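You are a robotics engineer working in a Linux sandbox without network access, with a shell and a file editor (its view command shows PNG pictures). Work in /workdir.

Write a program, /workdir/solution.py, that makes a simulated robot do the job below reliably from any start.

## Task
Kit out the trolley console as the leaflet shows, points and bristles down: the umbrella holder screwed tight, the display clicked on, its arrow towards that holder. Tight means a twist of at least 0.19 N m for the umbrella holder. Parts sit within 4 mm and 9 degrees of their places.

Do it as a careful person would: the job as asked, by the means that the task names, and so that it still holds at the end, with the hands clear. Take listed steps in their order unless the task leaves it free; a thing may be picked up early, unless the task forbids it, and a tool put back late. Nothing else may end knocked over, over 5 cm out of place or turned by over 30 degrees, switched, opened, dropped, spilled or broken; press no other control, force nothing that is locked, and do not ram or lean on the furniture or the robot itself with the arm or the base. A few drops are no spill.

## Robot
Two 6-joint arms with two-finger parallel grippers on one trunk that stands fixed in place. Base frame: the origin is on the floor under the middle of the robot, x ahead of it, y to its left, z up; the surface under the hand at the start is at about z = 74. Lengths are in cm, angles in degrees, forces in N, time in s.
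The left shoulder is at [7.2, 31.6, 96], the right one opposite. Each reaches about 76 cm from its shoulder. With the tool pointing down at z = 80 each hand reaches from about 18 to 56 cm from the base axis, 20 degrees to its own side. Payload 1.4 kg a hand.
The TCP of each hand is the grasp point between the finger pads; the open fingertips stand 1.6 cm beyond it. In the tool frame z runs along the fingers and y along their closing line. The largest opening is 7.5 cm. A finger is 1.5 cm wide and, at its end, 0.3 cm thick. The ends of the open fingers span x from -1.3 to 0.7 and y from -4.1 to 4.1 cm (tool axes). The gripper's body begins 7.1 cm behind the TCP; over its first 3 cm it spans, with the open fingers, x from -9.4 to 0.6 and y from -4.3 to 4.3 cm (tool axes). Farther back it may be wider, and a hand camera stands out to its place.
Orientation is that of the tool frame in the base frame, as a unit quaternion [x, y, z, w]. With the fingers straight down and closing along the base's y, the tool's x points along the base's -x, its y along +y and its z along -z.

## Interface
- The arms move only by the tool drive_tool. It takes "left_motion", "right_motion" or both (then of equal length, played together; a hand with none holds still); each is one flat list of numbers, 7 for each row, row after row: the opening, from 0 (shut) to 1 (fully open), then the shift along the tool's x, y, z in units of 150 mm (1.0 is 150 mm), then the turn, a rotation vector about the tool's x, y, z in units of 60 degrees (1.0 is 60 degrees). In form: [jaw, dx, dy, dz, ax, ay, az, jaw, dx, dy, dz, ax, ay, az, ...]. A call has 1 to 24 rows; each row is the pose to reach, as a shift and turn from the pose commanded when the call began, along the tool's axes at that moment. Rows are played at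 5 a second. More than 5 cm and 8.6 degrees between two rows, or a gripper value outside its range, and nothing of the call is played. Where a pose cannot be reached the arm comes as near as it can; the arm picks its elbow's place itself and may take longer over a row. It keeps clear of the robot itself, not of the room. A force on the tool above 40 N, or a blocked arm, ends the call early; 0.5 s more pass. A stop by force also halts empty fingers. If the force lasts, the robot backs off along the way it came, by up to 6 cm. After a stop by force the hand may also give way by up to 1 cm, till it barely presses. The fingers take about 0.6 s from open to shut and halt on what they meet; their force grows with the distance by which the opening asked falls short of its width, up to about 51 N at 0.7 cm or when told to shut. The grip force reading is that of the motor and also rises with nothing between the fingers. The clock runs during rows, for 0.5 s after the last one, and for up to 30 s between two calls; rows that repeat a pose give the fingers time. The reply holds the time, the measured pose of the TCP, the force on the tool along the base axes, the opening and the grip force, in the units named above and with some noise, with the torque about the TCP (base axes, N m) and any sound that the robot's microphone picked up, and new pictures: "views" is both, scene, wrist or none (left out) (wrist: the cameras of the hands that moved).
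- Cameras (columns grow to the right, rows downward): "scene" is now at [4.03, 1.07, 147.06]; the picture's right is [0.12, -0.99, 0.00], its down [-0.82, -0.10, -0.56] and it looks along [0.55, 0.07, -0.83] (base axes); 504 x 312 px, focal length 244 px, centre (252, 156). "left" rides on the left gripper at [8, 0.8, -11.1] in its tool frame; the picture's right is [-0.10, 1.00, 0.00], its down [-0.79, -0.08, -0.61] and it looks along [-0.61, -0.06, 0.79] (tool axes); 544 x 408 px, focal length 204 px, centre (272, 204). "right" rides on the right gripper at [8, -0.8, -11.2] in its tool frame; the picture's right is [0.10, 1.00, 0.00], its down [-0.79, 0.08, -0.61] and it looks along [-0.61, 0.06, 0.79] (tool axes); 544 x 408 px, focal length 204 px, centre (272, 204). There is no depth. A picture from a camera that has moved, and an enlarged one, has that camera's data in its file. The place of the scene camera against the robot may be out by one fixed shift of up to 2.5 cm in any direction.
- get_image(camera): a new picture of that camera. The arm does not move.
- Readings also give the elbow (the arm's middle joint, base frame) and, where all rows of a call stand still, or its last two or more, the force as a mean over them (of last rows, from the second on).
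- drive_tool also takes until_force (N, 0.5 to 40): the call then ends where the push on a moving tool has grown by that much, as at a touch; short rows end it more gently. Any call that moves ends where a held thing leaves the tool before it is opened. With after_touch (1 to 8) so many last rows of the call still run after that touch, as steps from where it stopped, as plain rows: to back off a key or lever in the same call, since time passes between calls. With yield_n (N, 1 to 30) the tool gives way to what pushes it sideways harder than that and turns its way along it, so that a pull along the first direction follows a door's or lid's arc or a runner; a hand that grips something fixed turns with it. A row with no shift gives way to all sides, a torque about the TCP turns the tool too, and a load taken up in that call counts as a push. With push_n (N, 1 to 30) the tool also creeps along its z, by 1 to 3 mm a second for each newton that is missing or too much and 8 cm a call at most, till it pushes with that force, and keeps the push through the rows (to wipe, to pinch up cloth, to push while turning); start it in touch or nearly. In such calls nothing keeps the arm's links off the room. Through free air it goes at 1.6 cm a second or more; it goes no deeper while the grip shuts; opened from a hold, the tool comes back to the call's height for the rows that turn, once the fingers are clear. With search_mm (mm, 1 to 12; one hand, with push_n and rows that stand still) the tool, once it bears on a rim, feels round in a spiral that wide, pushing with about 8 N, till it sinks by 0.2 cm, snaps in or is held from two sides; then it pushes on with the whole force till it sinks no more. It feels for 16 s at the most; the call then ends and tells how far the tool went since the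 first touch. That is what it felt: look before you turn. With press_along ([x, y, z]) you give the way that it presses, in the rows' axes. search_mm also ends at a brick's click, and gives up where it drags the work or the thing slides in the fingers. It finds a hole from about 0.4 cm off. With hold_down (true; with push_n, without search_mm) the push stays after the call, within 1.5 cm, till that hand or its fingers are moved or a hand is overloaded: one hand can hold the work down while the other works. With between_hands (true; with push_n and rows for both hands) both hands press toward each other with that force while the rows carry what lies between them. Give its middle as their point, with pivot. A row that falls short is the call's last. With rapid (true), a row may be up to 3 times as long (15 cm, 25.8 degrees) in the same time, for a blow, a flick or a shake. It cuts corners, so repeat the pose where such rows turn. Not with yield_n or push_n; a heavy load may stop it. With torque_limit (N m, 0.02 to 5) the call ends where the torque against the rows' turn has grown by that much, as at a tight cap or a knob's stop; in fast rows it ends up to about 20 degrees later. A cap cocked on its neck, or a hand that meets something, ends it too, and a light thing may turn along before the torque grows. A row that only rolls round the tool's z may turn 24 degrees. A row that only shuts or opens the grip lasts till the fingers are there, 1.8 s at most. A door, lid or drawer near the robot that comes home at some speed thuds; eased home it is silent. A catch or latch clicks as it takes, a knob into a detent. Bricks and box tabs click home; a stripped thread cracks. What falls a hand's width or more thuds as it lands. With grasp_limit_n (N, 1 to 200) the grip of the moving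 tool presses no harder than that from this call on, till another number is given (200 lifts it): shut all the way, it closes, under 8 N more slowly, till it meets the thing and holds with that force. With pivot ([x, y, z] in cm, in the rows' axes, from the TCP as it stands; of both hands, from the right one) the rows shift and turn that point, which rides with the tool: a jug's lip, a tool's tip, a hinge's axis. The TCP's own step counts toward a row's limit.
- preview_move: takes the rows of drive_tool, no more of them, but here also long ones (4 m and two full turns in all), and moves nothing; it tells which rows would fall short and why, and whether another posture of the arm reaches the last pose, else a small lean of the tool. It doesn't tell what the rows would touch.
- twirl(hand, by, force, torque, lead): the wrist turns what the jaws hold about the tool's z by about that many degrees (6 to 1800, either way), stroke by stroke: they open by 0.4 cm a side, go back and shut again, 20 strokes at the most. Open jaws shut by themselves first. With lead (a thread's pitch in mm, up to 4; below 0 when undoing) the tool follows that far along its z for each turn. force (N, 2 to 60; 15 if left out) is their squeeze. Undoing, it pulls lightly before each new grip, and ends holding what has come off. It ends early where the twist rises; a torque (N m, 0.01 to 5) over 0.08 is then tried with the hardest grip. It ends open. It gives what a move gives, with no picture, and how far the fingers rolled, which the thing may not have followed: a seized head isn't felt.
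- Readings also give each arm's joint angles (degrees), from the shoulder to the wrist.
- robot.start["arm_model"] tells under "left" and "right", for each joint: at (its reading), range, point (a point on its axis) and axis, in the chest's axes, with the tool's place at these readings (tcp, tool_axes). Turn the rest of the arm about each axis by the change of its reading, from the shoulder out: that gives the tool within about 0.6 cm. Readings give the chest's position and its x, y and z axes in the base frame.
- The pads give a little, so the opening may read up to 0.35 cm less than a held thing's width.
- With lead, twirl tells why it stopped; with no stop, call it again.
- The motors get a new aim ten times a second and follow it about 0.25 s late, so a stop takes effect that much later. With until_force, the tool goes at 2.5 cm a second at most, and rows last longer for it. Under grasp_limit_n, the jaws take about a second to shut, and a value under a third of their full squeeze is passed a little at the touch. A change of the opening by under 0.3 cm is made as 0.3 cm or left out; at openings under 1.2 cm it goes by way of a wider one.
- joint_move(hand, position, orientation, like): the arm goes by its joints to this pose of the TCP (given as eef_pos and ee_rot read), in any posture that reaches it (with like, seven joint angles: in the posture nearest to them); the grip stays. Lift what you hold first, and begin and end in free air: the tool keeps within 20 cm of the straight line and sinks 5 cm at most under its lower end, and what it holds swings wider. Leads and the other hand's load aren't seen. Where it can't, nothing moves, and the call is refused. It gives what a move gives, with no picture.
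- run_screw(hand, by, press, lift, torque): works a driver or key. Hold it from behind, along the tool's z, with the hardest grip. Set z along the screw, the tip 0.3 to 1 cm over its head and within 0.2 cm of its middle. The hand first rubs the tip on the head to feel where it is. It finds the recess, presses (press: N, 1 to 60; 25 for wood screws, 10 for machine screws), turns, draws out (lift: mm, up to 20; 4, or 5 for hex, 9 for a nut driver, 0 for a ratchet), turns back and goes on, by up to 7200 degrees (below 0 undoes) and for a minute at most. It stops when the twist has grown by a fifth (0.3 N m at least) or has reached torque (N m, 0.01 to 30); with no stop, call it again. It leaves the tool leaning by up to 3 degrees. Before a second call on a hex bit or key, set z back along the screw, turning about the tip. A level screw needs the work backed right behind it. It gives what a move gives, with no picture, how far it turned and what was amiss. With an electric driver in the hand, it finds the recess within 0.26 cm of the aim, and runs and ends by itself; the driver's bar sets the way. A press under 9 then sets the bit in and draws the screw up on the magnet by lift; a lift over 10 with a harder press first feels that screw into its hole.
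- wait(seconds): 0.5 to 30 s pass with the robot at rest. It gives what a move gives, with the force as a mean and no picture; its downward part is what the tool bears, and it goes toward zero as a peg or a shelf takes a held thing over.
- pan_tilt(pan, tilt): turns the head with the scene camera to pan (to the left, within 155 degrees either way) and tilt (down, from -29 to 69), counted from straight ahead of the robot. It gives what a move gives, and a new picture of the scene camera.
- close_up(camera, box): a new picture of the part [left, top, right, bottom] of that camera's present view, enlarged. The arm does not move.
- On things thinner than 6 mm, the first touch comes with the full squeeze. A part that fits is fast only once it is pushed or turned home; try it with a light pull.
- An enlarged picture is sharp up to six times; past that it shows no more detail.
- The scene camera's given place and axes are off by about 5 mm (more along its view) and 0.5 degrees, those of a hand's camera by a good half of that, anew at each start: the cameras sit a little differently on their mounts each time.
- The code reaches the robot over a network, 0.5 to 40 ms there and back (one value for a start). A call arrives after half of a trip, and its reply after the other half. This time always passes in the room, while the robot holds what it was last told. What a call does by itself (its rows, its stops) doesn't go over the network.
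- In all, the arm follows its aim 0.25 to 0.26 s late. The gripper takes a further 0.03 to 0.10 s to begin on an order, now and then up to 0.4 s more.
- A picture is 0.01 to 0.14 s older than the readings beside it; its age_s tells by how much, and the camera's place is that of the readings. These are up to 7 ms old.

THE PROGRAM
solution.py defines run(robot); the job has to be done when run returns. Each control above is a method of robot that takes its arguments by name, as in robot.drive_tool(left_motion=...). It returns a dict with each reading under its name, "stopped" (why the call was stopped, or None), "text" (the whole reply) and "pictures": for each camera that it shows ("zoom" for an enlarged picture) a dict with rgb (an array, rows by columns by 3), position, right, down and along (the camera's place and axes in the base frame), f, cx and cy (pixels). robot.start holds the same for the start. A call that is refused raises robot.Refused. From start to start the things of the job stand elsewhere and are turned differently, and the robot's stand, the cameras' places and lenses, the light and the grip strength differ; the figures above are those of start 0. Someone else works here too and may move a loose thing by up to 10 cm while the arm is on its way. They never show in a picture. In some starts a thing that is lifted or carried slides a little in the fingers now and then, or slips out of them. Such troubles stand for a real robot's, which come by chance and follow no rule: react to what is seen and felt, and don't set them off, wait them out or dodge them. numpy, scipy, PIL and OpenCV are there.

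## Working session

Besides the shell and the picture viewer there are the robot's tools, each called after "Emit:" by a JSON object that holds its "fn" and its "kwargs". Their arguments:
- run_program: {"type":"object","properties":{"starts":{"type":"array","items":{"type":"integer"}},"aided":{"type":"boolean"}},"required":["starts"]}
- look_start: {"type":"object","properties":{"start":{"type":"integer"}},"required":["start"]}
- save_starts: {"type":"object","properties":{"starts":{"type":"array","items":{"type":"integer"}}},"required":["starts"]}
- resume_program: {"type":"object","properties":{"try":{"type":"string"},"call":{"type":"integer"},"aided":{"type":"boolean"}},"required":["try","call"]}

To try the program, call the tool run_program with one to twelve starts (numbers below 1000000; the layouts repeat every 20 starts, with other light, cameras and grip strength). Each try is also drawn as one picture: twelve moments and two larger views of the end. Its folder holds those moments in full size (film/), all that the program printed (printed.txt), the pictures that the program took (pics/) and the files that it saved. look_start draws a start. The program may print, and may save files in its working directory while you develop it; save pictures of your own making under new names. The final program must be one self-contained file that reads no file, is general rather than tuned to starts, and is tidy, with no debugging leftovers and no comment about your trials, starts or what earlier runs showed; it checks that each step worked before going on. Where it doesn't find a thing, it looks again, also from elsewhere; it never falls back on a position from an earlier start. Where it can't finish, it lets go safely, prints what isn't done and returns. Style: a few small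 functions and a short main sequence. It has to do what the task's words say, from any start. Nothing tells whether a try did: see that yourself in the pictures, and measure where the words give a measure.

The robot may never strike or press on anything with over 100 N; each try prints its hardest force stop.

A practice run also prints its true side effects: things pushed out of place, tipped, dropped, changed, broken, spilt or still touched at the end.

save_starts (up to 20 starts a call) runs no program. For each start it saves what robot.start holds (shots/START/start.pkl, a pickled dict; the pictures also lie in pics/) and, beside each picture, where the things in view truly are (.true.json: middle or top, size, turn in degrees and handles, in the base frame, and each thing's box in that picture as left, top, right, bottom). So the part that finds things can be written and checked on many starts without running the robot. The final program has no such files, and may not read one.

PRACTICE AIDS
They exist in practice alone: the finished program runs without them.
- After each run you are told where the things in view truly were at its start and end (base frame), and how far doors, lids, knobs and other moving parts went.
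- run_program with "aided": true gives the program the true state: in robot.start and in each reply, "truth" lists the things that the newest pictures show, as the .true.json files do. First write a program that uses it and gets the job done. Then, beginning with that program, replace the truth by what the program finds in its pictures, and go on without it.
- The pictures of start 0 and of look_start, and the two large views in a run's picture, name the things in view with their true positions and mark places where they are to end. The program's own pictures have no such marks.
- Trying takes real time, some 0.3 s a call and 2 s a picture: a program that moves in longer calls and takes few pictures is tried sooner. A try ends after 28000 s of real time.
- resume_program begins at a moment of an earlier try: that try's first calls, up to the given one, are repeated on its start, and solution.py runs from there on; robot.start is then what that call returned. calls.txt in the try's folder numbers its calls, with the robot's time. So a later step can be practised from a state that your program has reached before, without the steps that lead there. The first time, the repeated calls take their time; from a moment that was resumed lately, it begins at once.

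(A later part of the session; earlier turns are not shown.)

```bash
cd /workdir && ls && wc -l src/* && cat src/a_geometry.py src/b_shapes.py src/c_kit.py
```

```text
build.py
dev.py
ed.py
fits.pkl
goals.pkl
kept.py
layouts.pkl
lg
mm.py
mont.py
o1.txt
o2.txt
off.py
pics
pt
refine.py
runs
selfc.pkl
shots
sm
solution.py
src
src_v19
st.py
start0
t1.py
t10.py
t11.py
t12.py
t13.py
t14.py
t15.py
t16.py
t17.py
t18.py
t19.py
t2.py
t20.py
t21.py
t22.py
t23.py
t24.py
t25.py
t3.py
t4.py
t5.py
t6.py
t7.py
t8.py
t9.py
  126 src/a_geometry.py
  113 src/b_shapes.py
  142 src/c_kit.py
  172 src/d_vision.py
   65 src/debug.py
  144 src/e_arm.py
   28 src/exp0.py
   14 src/exp1.py
    7 src/exp2.py
   22 src/exp3.py
   23 src/exp4.py
   24 src/exp5.py
  144 src/f_bench.py
  207 src/g_plan.py
  267 src/h_steps.py
   41 src/i_main.py
 1539 total
from functools import lru_cache

import cv2
import numpy as np
from scipy.sparse import csr_matrix
from scipy.sparse.csgraph import dijkstra
from scipy.spatial import ConvexHull
from scipy.spatial.transform import Rotation

TABLE = 74.0
UP, FLAT = np.array([0.0, 0.0, 1.0]), np.array([1.0, 1.0, 0.0])


# ---------------------------------------------------------------- poses (4 x 4, cm and degrees)

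def pose(at=(0, 0, 0), yaw=0.0, pitch=0.0, roll=0.0):
    """The pose turned about z, then y, then x; any of the arguments may be an array."""
    angles = np.stack(np.broadcast_arrays(yaw, pitch, roll, np.asarray(at)[..., 0])[:3], -1)
    T = np.zeros(angles.shape[:-1] + (4, 4))
    T[..., :3, :3] = Rotation.from_euler("ZYX", angles.reshape(-1, 3), True).as_matrix().reshape(T.shape[:-2] + (3, 3))
    T[..., :3, 3] = at
    T[..., 3, 3] = 1
    return T


inv = np.linalg.inv


def norm(v):
    return np.linalg.norm(v, axis=-1)


def unit(v):
    return v / (norm(v)[..., None] + 1e-12)


def wrap(angle):
    return (angle + 180) % 360 - 180


def carry(T, points):
    """The points (n x 3) in the frame in which T is given."""
    return np.asarray(points) @ np.swapaxes(T[..., :3, :3], -1, -2) + T[..., None, :3, 3]


def shifted(T, by):
    return pose(by) @ T


def yaw_of(T):
    return np.degrees(np.arctan2(T[..., 1, 0], T[..., 0, 0]))


def upright(T, height):
    return pose([T[0, 3], T[1, 3], height], yaw_of(T))


def step(x):
    """The pose for six numbers: a shift and a rotation vector in radians."""
    T = np.eye(4)
    T[:3, :3], T[:3, 3] = Rotation.from_rotvec(x[3:]).as_matrix(), x[:3]
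    return T


def step_between(A, B):
    D = inv(A) @ B
    return np.r_[D[:3, 3], Rotation.from_matrix(D[:3, :3]).as_rotvec()]


def spread(shift, turn):
    """The covariance of a step, from deviations in cm and degrees."""
    return np.diag(np.r_[np.ones(3) * shift, np.radians(np.ones(3) * turn)] ** 2 + 1e-10)


def gap_between(A, B):
    """How far two poses lie apart, in cm and in degrees."""
    x = step_between(A, B)
    return norm(x[:3]), np.degrees(norm(x[3:]))


# ---------------------------------------------------------------- the arms' links

SHOULDER = {"left": np.array([6.0, 30.0, 96.0]), "right": np.array([6.0, -30.0, 96.0])}
SHOULDER_OUT, UPPER_ARM, FOREARM, FOREARM_RISE, WRIST, PALM, PALM_OUT = 2.0, 26.4, 25.22, 13.76, 7.4, 16.65, 4.4
JOINT_RANGE = np.array([[-140, 140], [-40, 118], [24, 175], [-88, 88], [-80, 80], [-118, 118]], float)


def links(side, q):
    """The frames of shoulder, elbow, wrist, palm and tool for six joint angles."""
    q = np.moveaxis(np.asarray(q, float), -1, 0)
    shoulder = pose(SHOULDER[side], q[0]) @ pose([SHOULDER_OUT, 0, 0], pitch=q[1])
    elbow = shoulder @ pose([0, 0, UPPER_ARM], pitch=q[2] - FOREARM_RISE)
    wrist = elbow @ pose([0, 0, FOREARM], pitch=q[3] + FOREARM_RISE)
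    palm = wrist @ pose([0, 0, WRIST], roll=q[4])
    return shoulder, elbow, wrist, palm, palm @ pose(yaw=q[5]) @ pose([PALM_OUT, 0, PALM])


def joints(side, T):
    """The joint angles for tool poses, and how far each pose lies beyond the stretched arm."""
    x, z = T[..., :3, 0], T[..., :3, 2]
    palm = T[..., :3, 3] - PALM * z - PALM_OUT * x - SHOULDER[side]
    out = unit(palm * [1, 1, 0])
    across = np.cross(UP, out)
    dip = np.arctan2((z * out).sum(-1), z[..., 2])
    far = norm(palm[..., :2]) - WRIST * np.sin(dip) - SHOULDER_OUT
    high = palm[..., 2] - WRIST * np.cos(dip)
    stretch = (far ** 2 + high ** 2 - UPPER_ARM ** 2 - FOREARM ** 2) / (2 * UPPER_ARM * FOREARM)
    bend = np.arccos(np.clip(stretch, -1, 1))
    lean = np.arctan2(far, high) - np.arctan2(FOREARM * np.sin(bend), UPPER_ARM + FOREARM * np.cos(bend))
    unrolled = np.cos(dip)[..., None] * out - np.sin(dip)[..., None] * UP
    roll = np.arctan2((np.cross(unrolled, x) * z).sum(-1), (unrolled * x).sum(-1))
    swing = -np.arcsin(np.clip((z * across).sum(-1), -1, 1))
    q = np.stack([np.arctan2(out[..., 1], out[..., 0]), lean, bend, dip - lean - bend, swing, roll], -1)
    return wrap(np.degrees(q) + [0, 0, FOREARM_RISE, -FOREARM_RISE, 0, 0]), np.maximum(stretch - 1, 0)


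def off_trunk(side, T):
    """How far the hand's corners keep from the plate that bears the arms, and from the shoulder."""
    corners = carry(T, [(9.5, 0, -11.5), (-4.4, 0, -20)] + [(x, y, -6.3) for x in (-9.4, 0.6) for y in (-5, 5)])
    off_plate = np.maximum(corners[..., 0] - 17, corners[..., 2] - 91.5)
    return np.minimum(off_plate, norm((corners - SHOULDER[side])[..., :2]) - 9).min(-1)


def tool_pose(at, heading, lean=0.0):
    """Fingers down, the camera on the side opposite to the heading, the tips leaning out along it."""
    return pose(at, heading, 180 - np.asarray(lean))


# ---------------------------------------------------------------- shapes, built from convex solids

def tints(rgb):
    """Brightness and two measures of colour that shading leaves alone."""
    r, g, b = np.moveaxis(np.asarray(rgb, np.float32), -1, 0)
    total = r + g + b + 60
    return np.stack([0.3 * r + 0.59 * g + 0.11 * b + 20, 4 * (r - g) / total, 4 * (g - b) / total], -1)


class Solid:
    """A convex piece in one colour; one without a colour only hides things or is in the way."""

    def __init__(self, points, colour=None):
        hull = ConvexHull(points)
        self.points = hull.points[hull.vertices]
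        self.middle = (self.points.min(0) + self.points.max(0)) / 2
        self.radius = norm(self.points - self.middle).max()
        self.tint = np.full(3, np.nan) if colour is None else tints(colour)
        self.planes, plane_of = np.unique(hull.equations.round(5) + 0.0, axis=0, return_inverse=True)
        ends = np.stack([np.roll(hull.simplices, -1, 1), np.roll(hull.simplices, -2, 1)], -1).reshape(-1, 2)
        sides = np.stack([np.repeat(plane_of, 3), plane_of[hull.neighbors].ravel()], -1)
        ends, sides = hull.points[ends[sides[:, 0] < sides[:, 1]]], sides[sides[:, 0] < sides[:, 1]]
        cuts = np.ceil(norm(ends[:, 1] - ends[:, 0]) / 0.15).astype(int)
        self.edge_sides = np.repeat(sides, cuts, 0)
        self.edge_runs = np.repeat((ends[:, 1] - ends[:, 0]) / cuts[:, None], cuts, 0)
        counts = np.arange(cuts.sum()) - np.repeat(np.cumsum(cuts) - cuts, cuts) + 0.5
        self.edge_points = np.repeat(ends[:, 0], cuts, 0) + counts[:, None] * self.edge_runs

    def outline(self, eye):
        """Points of the outline as seen from the eye, their edges, and the outward directions."""
        facing = self.planes @ np.r_[eye, 1] > 0
        on = facing[self.edge_sides[:, 0]] != facing[self.edge_sides[:, 1]]
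        points, runs = self.edge_points[on], self.edge_runs[on]
        outward = np.cross(points - eye, runs)
        return points, runs, outward * np.sign(outward @ (eye - self.points.mean(0)))[:, None]

    def depth(self, eye, rays):
        """How far unit rays from the eye run before they meet the solid."""
        depth = np.full(len(rays), np.inf)
        near = norm(self.middle - eye) ** 2 - (rays @ (self.middle - eye)) ** 2 < self.radius ** 2
        if near.any():
            slope = rays[near] @ self.planes[:, :3].T + 1e-12
            cut = -(self.planes @ np.r_[eye, 1]) / slope
            enter, leave = np.where(slope < 0, cut, -np.inf).max(1), np.where(slope > 0, cut, np.inf).min(1)
            depth[near] = np.where((enter < leave) & (enter > 0), enter, np.inf)
        return depth

    def distance(self, points, most):
        """Roughly how far points lie outside the solid, counted up to `most`."""
        distance = np.full(len(points), float(most))
        near = ((points > self.points.min(0) - most) & (points < self.points.max(0) + most)).all(1)
        distance[near] = (points[near] @ self.planes[:, :3].T + self.planes[:, 3]).max(1, initial=-np.inf)
        return np.minimum(distance, most)


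def turned(profile, colour=None, at=(0, 0), sides=24):
    """A round solid from (radius, height) pairs."""
    a = np.linspace(0, 2 * np.pi, sides, endpoint=False)
    return Solid(np.vstack([np.c_[at[0] + r * np.cos(a), at[1] + r * np.sin(a), z + 0 * a] for r, z in profile]), colour)


def rod(width, low, high, colour=None, at=(0, 0), sides=24):
    return turned([(width / 2, low), (width / 2, high)], colour, at, sides)


def slab(long, wide, low, high, colour=None, at=(0, 0), corner=0.0, bevel=0.0):
    """A box with rounded upright edges and a bevelled top."""
    a = np.radians(np.concatenate([np.linspace(0.1, 89.9, 8) + 90 * k for k in range(4)]))
    way = np.c_[np.cos(a), np.sin(a)]
    rim = at + corner * way + np.sign(way) * (np.array([long, wide]) / 2 - corner)
    levels = (rim, low), (rim, high - bevel), (rim - bevel * way, high)
    return Solid(np.vstack([np.c_[outline, z + 0 * a] for outline, z in levels]), colour)


def disc(width, thick, height, colour):
    """A disc that stands on its rim."""
    return Solid(carry(pose([0, 0, height], roll=90), rod(width, -thick / 2, thick / 2, sides=36).points), colour)


def surface(solids, spacing):
    """Points spread over the corners, edges and faces of solids."""
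    points = [solid.points for solid in solids] + [solid.edge_points for solid in solids]
    for solid in solids:
        grid = np.mgrid[tuple(map(slice, solid.points.min(0), solid.points.max(0) + spacing, [spacing] * 3))].reshape(3, -1).T
        out = grid @ solid.planes[:, :3].T + solid.planes[:, 3]
        grid = (grid - out.max(1)[:, None] * solid.planes[out.argmax(1), :3])[abs(out.max(1)) < spacing]
        points.append(grid[solid.distance(grid, 1) < 0.01])
    points = np.vstack(points)
    return points[np.unique(np.round(points / spacing), axis=0, return_index=True)[1]]


class Thing:
    """Solids that move together; the pose is kept relative to what the thing stands on or is held by."""

    missing, play = False, spread(0.02 * FLAT, 0.05 * UP)

    def __init__(self, name, solids, local=None, parent=None):
        self.name, self.solids, self.local, self.parent = name, solids, local, parent

    @property
    def pose(self):
        return self.local if self.parent is None else self.parent.pose @ self.local

    @pose.setter
    def pose(self, T):
        self.local = T if self.parent is None else inv(self.parent.pose) @ T

    def attach(self, parent):
        T = self.pose
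        self.parent = parent
        self.pose = T


# ---------------------------------------------------------------- the kit

GREY, DARK, BLACK, WHITE, STEEL = (100, 100, 106), (55, 54, 56), (22, 22, 24), (225, 220, 215), (150, 145, 145)
WOOD, WOOD_SIDE, BARE_WOOD, TABLE_TOP = (170, 120, 80), (105, 72, 42), (215, 175, 125), (175, 155, 118)
ORANGE, YELLOW, GOLD, RED = (245, 115, 50), (235, 210, 50), (215, 165, 35), (185, 35, 30)
PINK, GREEN, BLUE, SCREEN = (215, 50, 95), (35, 100, 55), (45, 80, 165), (200, 205, 160)
DECK, BLOCK_TOP = 3.6, 2.4
TEE_HOLES = [(-5.5 + 2.8 * k, -6.6) for k in range(6)]


def console_solids():
    flat = DECK, DECK + 0.004
    holes = [(1.26, (-5.5, 5.0)), (0.83, (-5.5, 1.2)), (1.67, (7.2, -2.8))] + [(0.6, at) for at in TEE_HOLES]
    slots = [(10.18, 0.35, (1.4, 7.0)), (4.15, 0.5, (-3.8, -3.0)), (4.15, 0.5, (2.2, -3.0)), (1.62, 0.42, (11.2, -6.0)),
             (7.36, 3.95, (1.0, 2.2))]
    return ([slab(27, 17.55, 0.5, DECK - 0.01, DARK, corner=2.2), slab(27, 17.55, DECK - 0.01, DECK, GREY, corner=2.2),
             slab(1.78, 1.78, DECK, DECK + 0.55, ORANGE, (10.4, 0.4), 0.1), rod(0.72, DECK, 4.85, STEEL, (10.6, 5.8))]
            + [rod(4.43, *flat, BLACK, (-10.2, y), 48) for y in (-5.4, 0, 5.4)]
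            + [rod(width, *flat, BLACK, at) for width, at in holes]
            + [slab(long, wide, *flat, BLACK, at) for long, wide, at in slots])


def block_solids():
    return [slab(19, 24, 0, BLOCK_TOP - 0.01, WOOD_SIDE), slab(19, 24, BLOCK_TOP - 0.01, BLOCK_TOP, WOOD)]


def ball(colour):
    return [turned([(2.135 * np.sin(a), 2.135 * (1 - np.cos(a))) for a in np.linspace(0, np.pi, 17)], colour, sides=32)]


def tee(long, colour):
    return [turned([(0.07, 0), (0.27, 0.85), (0.27, long - 1.1)], colour),
            turned([(0.27, long - 1.1), (0.5, long - 0.3), (0.5, long)], colour)]


def chip(colour):
    return [disc(3.98, 0.33, 2.0, colour), disc(2.43, 0.35, 2.0, WHITE)]


def holder():
    return [rod(3.8, 0, 1.6, BLACK, sides=36), turned([(1.7, 1.6), (1.7, 9.4), (1.6, 9.5)], STEEL, sides=36),
            rod(3.0, 9.5, 9.505, BLACK, sides=36)]


def display():
    arrow = Solid([(x, y, z) for x, y in ((-0.67, 0.8), (0.67, 0.8), (0, 1.53)) for z in (1.7, 1.705)], RED)
    return [slab(4.35, 4.35, 0, 1.67, BLACK, corner=0.75, bevel=0.1), slab(3.33, 3.33, 1.67, 1.7, SCREEN), arrow]


def card():
    return [slab(10, 0.18, 0, 11, WHITE), slab(9.96, 0.02, 9.24, 10.93, GREEN, (0, -0.09))]


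def finder():
    return ([slab(7.18, 3.77, 0, 9.66, WHITE, corner=0.7, bevel=0.22), slab(5.37, 0.1, 2.97, 7.72, BLACK, (0, -1.89))]
            + [rod(2.36, 9.66, 10.2, BLACK, (x, 0)) for x in (-1.57, 1.57)])


def pen():
    return [turned([(0.35, 0), (0.62, 0.3), (0.62, 6.28)], WHITE), turned([(0.66, 6.28), (0.66, 9.26), (0.58, 9.6)], BLUE)]


def pencil():
    return [turned([(0.06, 0), (0.39, 1.7)], BARE_WOOD), rod(0.78, 1.7, 8.9, GREEN)]


def cleaner():
    return [rod(1.58, 0, 1.35, WHITE), turned([(0.82, 1.35), (0.82, 3.13), (0.68, 4.82)], GOLD),
            turned([(0.68, 4.82), (0.9, 7.9), (0.76, 9.1)], GOLD)]


def fork():
    prongs = [slab(0.5, 0.26, 0, 3.6, STEEL, (x, 0)) for x in (-0.5, 0.5)]
    return [slab(2.14, 0.82, 3.6, 7.6, RED, corner=0.35, bevel=0.4), *prongs]


ANY_WAY, BY_FACES, BY_SIDES, ONE_WAY = range(0, 360, 15), (0, 180), (0, 90, 180, 270), (0,)


class Part(Thing):
    """A part: where it waits on its block, where it goes on the console, and how wide and high it is gripped."""

    def __init__(self, name, solids, block, at, place, width, height, headings=ANY_WAY, spins=None, rim=DECK):
        super().__init__(name, solids, pose(at), block)
        self.block, self.home, self.place = block, pose(at), pose(place)
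        self.width, self.height, self.headings, self.spins = width, height, headings, np.array(spins or headings)
        self.rim, self.clips = rim, name == "display"
        self.play = spread(0.4 * FLAT, 3 * UP) if at[2] == BLOCK_TOP else spread(0.06 * FLAT, 2.5)
        self.points = surface(solids, 0.8)
        self.length = max(solid.points[:, 2].max() for solid in solids)

    @property
    def middle(self):
        return carry(self.pose, [self.length / 2 * UP])[0]

    @property
    def seated(self):
        off = inv(self.place) @ self.local
        middle = [self.length / 2 * UP]
        return norm(carry(off, middle) - middle)[0] < 0.35 and off[2, 2] > np.cos(np.radians(8))


def make_parts(gear, tees):
    """The parts in the order of the leaflet."""
    return [
        Part("umbrella holder", holder(), gear, (5.4, -0.4, 2.4), (10.6, 5.8, DECK), 3.4, 8.0, rim=DECK + 1.25),
        Part("display", display(), gear, (5.5, -7.8, 2.4), (10.4, 0.4, DECK), 4.4, 1.3, BY_SIDES, ONE_WAY, DECK + 0.58),
        Part("orange ball", ball(ORANGE), tees, (0, 7.8, 1.87), (-10.2, 5.4, 2.0), 4.27, 2.3),
        Part("yellow ball", ball(YELLOW), tees, (-6.2, 7.8, 1.87), (-10.2, 0, 2.0), 4.27, 2.3),
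        Part("white ball", ball(WHITE), tees, (6.2, 7.8, 1.87), (-10.2, -5.4, 2.0), 4.27, 2.3),
        Part("score card", card(), gear, (3.4, 10.0, 0.4), (1.4, 7.0, 0.8), 0.2, 7.0, BY_FACES, ONE_WAY),
        Part("laser finder", finder(), gear, (-4.3, 2.8, 2.4), (1.0, 2.2, 0.8), 3.8, 7.5, BY_FACES, ONE_WAY),
        Part("marker pen", pen(), tees, (6.6, -4.5, 0.4), (-5.5, 5.0, 0.8), 1.35, 8.0),
        Part("score pencil", pencil(), tees, (2.2, -4.5, 0.4), (-5.5, 1.2, 0.8), 0.7, 7.8),
        Part("blue chip", chip(BLUE), tees, (-4.5, 1.0, 0.4), (2.2, -3.0, 2.0), 0.33, 3.4, BY_FACES),
        Part("red chip", chip(RED), tees, (4.5, 1.0, 0.4), (-3.8, -3.0, 2.0), 0.33, 3.4, BY_FACES),
        Part("groove cleaner", cleaner(), gear, (-0.5, -8.8, 0.4), (7.2, -2.8, 0.8), 1.8, 8.0),
        Part("pitch fork", fork(), gear, (-5.5, -8.8, 0.4), (11.2, -6.0, 0.8), 0.9, 6.4, BY_FACES),
        Part("short tee 1", tee(5.4, PINK), tees, (-2.2, -9.0, 0.4), (*TEE_HOLES[5], 0.8), 1.1, 4.9),
        Part("short tee 2", tee(5.4, PINK), tees, (-6.6, -4.5, 0.4), (*TEE_HOLES[4], 0.8), 1.1, 4.9),
        Part("long tee 1", tee(7.0, WHITE), tees, (6.6, -9.0, 0.4), (*TEE_HOLES[3], 0.8), 1.1, 6.5),
        Part("long tee 2", tee(7.0, WHITE), tees, (2.2, -9.0, 0.4), (*TEE_HOLES[2], 0.8), 1.1, 6.5),
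        Part("long tee 3", tee(7.0, WHITE), tees, (-6.6, -9.0, 0.4), (*TEE_HOLES[1], 0.8), 1.1, 6.5),
        Part("long tee 4", tee(7.0, WHITE), tees, (-2.2, -4.5, 0.4), (*TEE_HOLES[0], 0.8), 1.1, 6.5)]


@lru_cache
def gripper_solids(opening):
    cuts = [(1.35, -0.6, 0.26), (-0.9, -2.7, 0.59), (-5.25, -6.15, 2.36), (-6.3, -9.4, 2.36)]
    fingers = [Solid([(x, s * (opening / 2 + y), z) for z, back, thick in cuts[k:k + 2]
                      for x in (back, 0.6) for y in (0.03 - 0.04 * z, thick)], DARK if k < 2 else None)
               for s in (-1, 1) for k in range(3)]
    return fingers + [slab(10, 8.6, -9, -6.3, at=(-4.4, 0)), rod(6.5, -20, -9, at=(-4.4, 0), sides=8),
                      slab(11, 3, -13.8, -11.2, at=(4.5, 0))]


@lru_cache
def gripper_points(opening, spacing):
    solids = gripper_solids(opening)
    return np.vstack([surface(solids[:6], spacing) + 0.2 * UP, surface(solids[6:], 2.5 * spacing)])
```

```bash
cd /workdir && cat src/d_vision.py src/e_arm.py
```

```text
# ---------------------------------------------------------------- fitting shapes to the edges in pictures

def given_pose(picture):
    T = np.eye(4)
    axes = np.c_[picture["right"], picture["down"], picture["along"]]
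    T[:3, :3], T[:3, 3] = Rotation.from_matrix(axes).as_matrix(), picture["position"]
    return T


class View:
    """A picture, with the pose that its camera is believed to have."""

    def __init__(self, picture, camera):
        self.rgb, self.camera, self.f = picture["rgb"], camera, picture["f"]
        self.centre = np.array([picture["cx"], picture["cy"]]) - 0.5
        self.size = np.array(self.rgb.shape[1::-1])
        self.tints, self.slope_maps = tints(self.rgb), {}

    def pixels(self, points):
        p = carry(inv(self.camera), points)
        return p[..., :2] / np.maximum(p[..., 2:], 1e-3) * self.f + self.centre

    def rays(self, pixels):
        return unit(np.c_[(pixels - self.centre) / self.f, np.ones(len(pixels))]) @ self.camera[:3, :3].T

    def shows(self, pixels, border=3):
        return ((pixels > border) & (pixels < self.size - 1 - border)).all(-1)

    def slopes(self, pixels, blur):
        """The change of the tints along the picture's columns and rows."""
        if blur not in self.slope_maps:
            soft = cv2.GaussianBlur(self.tints, (0, 0), blur)
            scale = np.full_like(soft, 1.25 * np.hypot(blur, 1))
            scale[..., 0] /= cv2.GaussianBlur(soft[..., 0], (0, 0), 6 + 2 * blur)
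            self.slope_maps[blur] = [cv2.Sobel(soft, -1, d, 1 - d, ksize=1) * scale for d in (1, 0)]
        pixels = np.clip(pixels, -9, 9999).astype(np.float32)
        return [cv2.remap(m, pixels, None, cv2.INTER_LINEAR) for m in self.slope_maps[blur]]

    def first_met(self, pixels, things):
        """The solid that each pixel shows, and its tint."""
        rays, nearest = self.rays(pixels), np.full(len(pixels), np.inf)
        met, tint = np.zeros(len(pixels), np.int64), np.tile(tints(TABLE_TOP), (len(pixels), 1))
        for thing in things:
            T = inv(thing.pose)
            eye, own_rays = (T @ self.camera)[:3, 3], rays @ T[:3, :3].T
            for solid in thing.solids:
                depth = solid.depth(eye, own_rays)
                nearer = depth < nearest
                nearest[nearer], met[nearer], tint[nearer] = depth[nearer], id(solid), solid.tint
        return met, tint


class Edges:
    """The points at which a view should show edges of some things, and what lies on both sides."""

    def __init__(self, view, things, others, spacing=4.0):
        self.view = view
        found = []
        for number, thing in enumerate(things):
            T = thing.pose
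            for solid in thing.solids:
                points, runs, outward = solid.outline((inv(T) @ view.camera)[:3, 3])
                pixels = view.pixels(carry(T, points))
                length = norm(view.pixels(carry(T, points + runs)) - pixels) * view.shows(pixels)
                keep = np.diff(np.floor(np.cumsum(length) / spacing + 0.5), prepend=0) > 0
                found.append((carry(T, points[keep]), outward[keep] @ T[:3, :3].T,
                              np.full(keep.sum(), id(solid)), np.full(keep.sum(), number)))
        points, outward, solid, owner = (np.concatenate(column) for column in zip(*found))
        normals, pixels, n = unit(outward @ view.camera[:3, :2]), view.pixels(points), len(points)
        met, tint = view.first_met(np.vstack([pixels - 0.8 * normals, pixels + 2 * normals]), [*things, *others])
        change = np.c_[np.log(tint[n:, 0] / tint[:n, 0]), tint[n:, 1:] - tint[:n, 1:]]
        keep = (met[:n] == solid) & (norm(change) > 0.1)
        self.points, self.normals, self.owner, self.solid = points[keep], normals[keep], owner[keep], solid[keep]
        self.change = change[keep]

    def strength(self, pixels, blur):
        """How well the picture shows the expected edges at these pixels (any number of tries x edges)."""
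        along_x, along_y = self.view.slopes(pixels, blur)
        normals, change = self.normals.astype(np.float32), self.change.astype(np.float32)
        slope = along_x * normals[:, :1] + along_y * normals[:, 1:]
        bright = slope[..., 0] * np.where(change[:, 0] < 0, -1, 1).astype(np.float32)
        bright = np.maximum(bright, -bright * np.clip(1.6 - 1.6 * abs(change[:, 0]), 0, 1))
        hue = change[:, 1:] / np.maximum(norm(change[:, 1:]), 0.4)[:, None]
        colour = slope[..., 1] * hue[:, 0] + slope[..., 2] * hue[:, 1]
        return np.maximum(np.hypot(bright, np.maximum(colour, 0)) + np.minimum(colour, 0), 0)

    def score(self, motions, blur):
        """The share of the edges that is seen, for each of many motions of the things."""
        strength = self.strength(self.view.pixels(carry(motions, self.points)), blur)
        return (strength ** 2 / (strength ** 2 + 0.2 ** 2)).sum(1) / max(len(self.points), 1)

    def offsets(self, motion, reach):
        """How many pixels outward the likeliest edge lies from each point, and how clear it is."""
        steps = np.arange(-np.ceil(reach) - 1, np.ceil(reach) + 2)
        pixels = self.view.pixels(carry(motion, self.points)) + steps[:, None, None] * self.normals
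        s = self.strength(pixels, 1.0 if reach < 12 else 2.0)
        peaks = np.where((s[1:-1] > s[:-2]) & (s[1:-1] >= s[2:]), s[1:-1], 0)
        clear = peaks ** 2 / (peaks ** 2 + 0.12 ** 2)
        best = (peaks / (peaks + 0.5) * np.exp(-(steps[1:-1, None] / reach) ** 2)).argmax(0)
        each = np.arange(len(best))
        before, at, after = s[best, each], s[best + 1, each], s[best + 2, each]
        between = np.clip((after - before) / np.maximum(2 * (2 * at - before - after), 1e-6), -0.5, 0.5)
        return steps[best + 1] + between, clear[best, each]

    def leverage(self, motion, frame):
        """By how many pixels each edge moves outward for a small step of the frame."""
        points = carry(motion, self.points)
        p = carry(inv(self.view.camera), points)
        way = np.c_[self.normals, -(self.normals * p[:, :2]).sum(1) / p[:, 2]] * (self.view.f / p[:, 2:])
        way = way @ self.view.camera[:3, :3].T @ frame[:3, :3]
        return np.c_[way, np.cross(carry(inv(frame), points), way)]


class Fit:
    """The motion of some things, about a frame and within a spread, that lays their edges on the pictures' edges."""

    def __init__(self, views, things, others, frame, doubt):
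        self.frame, self.trust = frame, inv(doubt)
        self.x, self.seen, self.count, self.doubt = np.zeros(6), 0.0, 0, doubt
        self.edges = self.edges_at(views, things, others, 6.0)
        if self.edges:
            reach = max(self.blur_of(e, doubt) for e in self.edges)
            results = [self.settle(x, min(2.5 * reach, 6 + reach / 2)) for x in self.guesses(doubt, reach)]
            self.x = max(results, key=lambda r: r[1] - 0.002 * r[0] @ self.trust @ r[0])[0]
            self.edges = self.edges_at(views, things, others, 3.0)
        if self.edges:
            self.x, self.seen, self.doubt = self.settle(self.x, 3)
            self.count = sum(len(e.points) for e in self.edges)

    @property
    def motion(self):
        return self.frame @ step(self.x) @ inv(self.frame)

    def edges_at(self, views, things, others, spacing):
        moved = [Thing(t.name, t.solids, self.motion @ t.pose) for t in things]
        edges = [Edges(view, moved, others, spacing) for view in views]
        for e in edges:
            e.points = carry(inv(self.motion), e.points)
        return [e for e in edges if len(e.points) > 5]

    def blur_of(self, edges, doubt):
        J = edges.leverage(np.eye(4), self.frame)
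        return np.sqrt(np.percentile((J @ doubt * J).sum(1), 75))

    def guesses(self, doubt, reach, tries=2500):
        """A few different steps from which to start."""
        if reach < 2.5:
            return [np.zeros(6)]
        xs = 1.2 * np.random.default_rng(0).standard_normal((tries, 6)) @ np.linalg.cholesky(doubt).T
        motions = np.tile(np.eye(4), (tries, 1, 1))
        motions[:, :3, :3], motions[:, :3, 3] = Rotation.from_rotvec(xs[:, 3:]).as_matrix(), xs[:, :3]
        motions = self.frame @ motions @ inv(self.frame)
        score = sum(e.score(motions, 2.0 if self.blur_of(e, doubt) < 12 else 4.0) * len(e.points) for e in self.edges)
        return [np.zeros(6), *xs[np.argsort(-score)[:5]]]

    def settle(self, x, reach):
        """Gauss-Newton steps with a shrinking search; gives the step, the share of edges seen and the covariance."""
        for reach in [r for r in reach * 0.7 ** np.arange(12) if r > 2.5] + [2.5, 2, 2]:
            frame = self.frame @ step(x)
            motion = frame @ inv(self.frame)
            J = np.vstack([e.leverage(motion, frame) for e in self.edges])
            offset, clear = np.hstack([e.offsets(motion, reach) for e in self.edges])
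            change = np.zeros(6)
            for width in (reach, reach / 2, reach / 3):
                weight = 0.5 * clear / (1 + ((offset - J @ change) / width) ** 2) ** 2 / width ** 2
                normal = J.T * weight @ J / 4 + self.trust
                change = np.linalg.solve(normal, J.T * weight @ offset / 4 - self.trust @ x)
            x = step_between(self.frame, frame @ step(change))
        self.agree = clear * np.exp(-((offset - J @ change) / 1.5) ** 2)
        return x, self.agree.mean(), inv(normal)


# ---------------------------------------------------------------- an arm that learns how its readings err

class Trouble(Exception):
    """A step did not work."""


class Missing(Trouble):
    """A thing is not where it was believed to be."""

    def __init__(self, thing):
        super().__init__(f"the {thing.name} is not where it was")
        thing.missing = True


class Arm:
    """Moves in true poses. Its errors are six joint offsets, a shift of the arm, and a rest that holds nearby."""

    NEARBY = spread(0.4, 0.7)

    def __init__(self, robot, side):
        self.robot, self.side, self.jaw, self.held = robot, side, 7.5, None
        self.errors = np.zeros(15)
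        self.doubt = np.diag(np.r_[0.6, 1.2, 3, 4.5, 1.8, 2.2, 0.7, 0.7, 0.6, np.zeros(6)] ** 2)
        self.doubt[9:, 9:] = self.NEARBY
        self.hand = Thing("hand", [])
        self.limbs = [Thing("limb", [rod(8, -3, long + 3, sides=8)]) for long in (UPPER_ARM, FOREARM, WRIST)]
        self.take(robot.start)
        self.command, self.seen_at = self.read, self.pose
        self.given_mount = self.mount = inv(self.read) @ given_pose(robot.start["pictures"][side])
        outward = 1 if side == "left" else -1
        self.rest_pose = tool_pose([22, 50 * outward, 100], 50 * outward, 15)

    def take(self, reply):
        self.reply = reply
        self.force, self.moment = (np.array(reply[f"{self.side}_{name}"]) for name in ("force", "moment"))
        self.opening = reply[self.side + "_gripper_width"]
        self.hand.solids = gripper_solids(round(self.opening, 1))
        self.read = pose(reply[self.side + "_eef_pos"])
        self.read[:3, :3] = Rotation.from_quat(reply[self.side + "_ee_rot"]).as_matrix()
        self.refresh()

    def refresh(self):
        for thing, T in zip([*self.limbs, self.hand], self.frames(joints(self.side, self.read)[0])):
            thing.pose = T

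    @property
    def pose(self):
        return self.hand.pose

    @property
    def aim(self):
        return self.frames(joints(self.side, self.command)[0])[-1]

    def shift(self, errors):
        middle = np.array([0, 20, 85, 75, 0, 0])
        tools = links(self.side, [middle, middle + errors[:6]])[-1]
        return errors[6:9] + tools[0, :3, 3] - tools[1, :3, 3]

    def frames(self, q, errors=None):
        """The true frames of shoulder, elbow, wrist and tool at these readings of the joints."""
        errors = self.errors if errors is None else errors
        shoulder, elbow, wrist, _, tool = shifted(np.array(links(self.side, q + errors[:6])), self.shift(errors))
        return shoulder, elbow, wrist, tool @ step(errors[9:])

    def angles(self, T):
        """The joint readings for true tool poses, and by how many degrees they keep off their ends."""
        true, beyond = joints(self.side, shifted(T @ inv(step(self.errors[9:])), -self.shift(self.errors)))
        q = true - self.errors[:6]
        slack = np.minimum(q - JOINT_RANGE[:, 0], JOINT_RANGE[:, 1] - q).min(-1) - 100 * beyond
        return q, np.minimum(slack, 3 * off_trunk(self.side, T))

    def see(self, picture):
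        """A view from a picture of the hand's camera, which also tells the latest readings."""
        self.read = given_pose(picture) @ inv(self.given_mount)
        if abs(self.force[2]) < 4:  # a free arm rests near its command, the record of which stops put out of step
            self.command = self.command @ step(0.33 * step_between(self.command, self.read))
        self.refresh()
        return View(picture, self.pose @ self.mount)

    def expect(self):
        """The covariance of the true tool pose here, and how that pose changes with the errors."""
        far, turn = gap_between(self.seen_at, self.pose)
        kept = np.r_[np.ones(9), np.full(6, np.exp(-far / 15 - turn / 60))]
        self.errors, self.doubt = self.errors * kept, self.doubt * np.outer(kept, kept)
        self.doubt[9:, 9:] += self.NEARBY * (1.2 - kept[-1] ** 2)
        self.refresh()
        self.seen_at, q = self.pose, joints(self.side, self.read)[0]
        change = np.array([step_between(self.pose, self.frames(q, self.errors + e / 1e3)[-1]) * 1e3 for e in np.eye(15)]).T
        return change @ self.doubt @ change.T, change

    def learn(self, fit, doubt, change):
        """A Kalman update from a fit of standing things: they seem to have moved against the tool's error."""
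        gain = self.doubt @ change.T @ inv(doubt)
        true = inv(fit.motion) @ self.pose
        self.doubt = self.doubt - gain @ (doubt - fit.doubt) @ gain.T
        for _ in range(3):
            self.errors = self.errors + gain @ step_between(self.pose, true)
            self.refresh()

    def drive(self, poses, **how):
        """Play true tool poses as rows; tells why they were stopped, if they were."""
        commands = links(self.side, self.angles(np.array(poses))[0])[-1]
        for first in range(0, len(commands), 24):
            chunk = commands[first:first + 24]
            steps = np.array([step_between(self.command, T) for T in chunk])
            rows = np.c_[np.full(len(chunk), self.jaw / 7.5), steps[:, :3] / 15, np.degrees(steps[:, 3:]) / 60]
            self.take(self.robot.drive_tool(**{self.side + "_motion": rows.round(5).ravel().tolist()}, **how))
            self.stopped = self.reply["stopped"] or ("out of reach" in self.reply["text"] and "out of reach")
            self.command = self.read if self.stopped else chunk[-1]
            if self.stopped:
                break
        return self.stopped

    def sweep(self, way):
        """Follow a finely spaced way of joint readings through free air, gently at both ends."""
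        tools = self.frames(way)[-1]
        pace = np.max([np.array(gap_between(A, B)) / [5, 8] for A, B in zip(tools[::10], tools[1::10])])
        self.drive(tools[np.linspace(0, len(tools) - 1, int(1.15 * pace * len(tools)) + 4).round().astype(int)[1:]])
        if self.stopped:
            raise Trouble("the arm was stopped on its way")

    def move(self, goal, speed=8.0, rest=0, **how):
        """A straight move at so many cm a second."""
        return self.drive(line(self.aim, goal, speed / 5) + [goal] * rest, **how)

    def nudge(self, goal, **how):
        """A move that also makes up for how far the tool now stands off its aim."""
        return self.move(goal @ inv(self.pose) @ self.aim, **how)

    def open(self, width):
        self.jaw = float(np.clip(width, 0, 7.5))
        self.drive([self.aim] * 3)

    def holds(self, part):
        return part.width / 8 < self.opening < part.width + 0.3


def line(start, goal, spacing):
    """Poses on the straight way from one pose to another."""
    far, turn = gap_between(start, goal)
    count = int(max(far / spacing, turn / min(7, 4 * spacing))) + 1
    return [start @ step(step_between(start, goal) * k / count) for k in range(1, count + 1)]
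```

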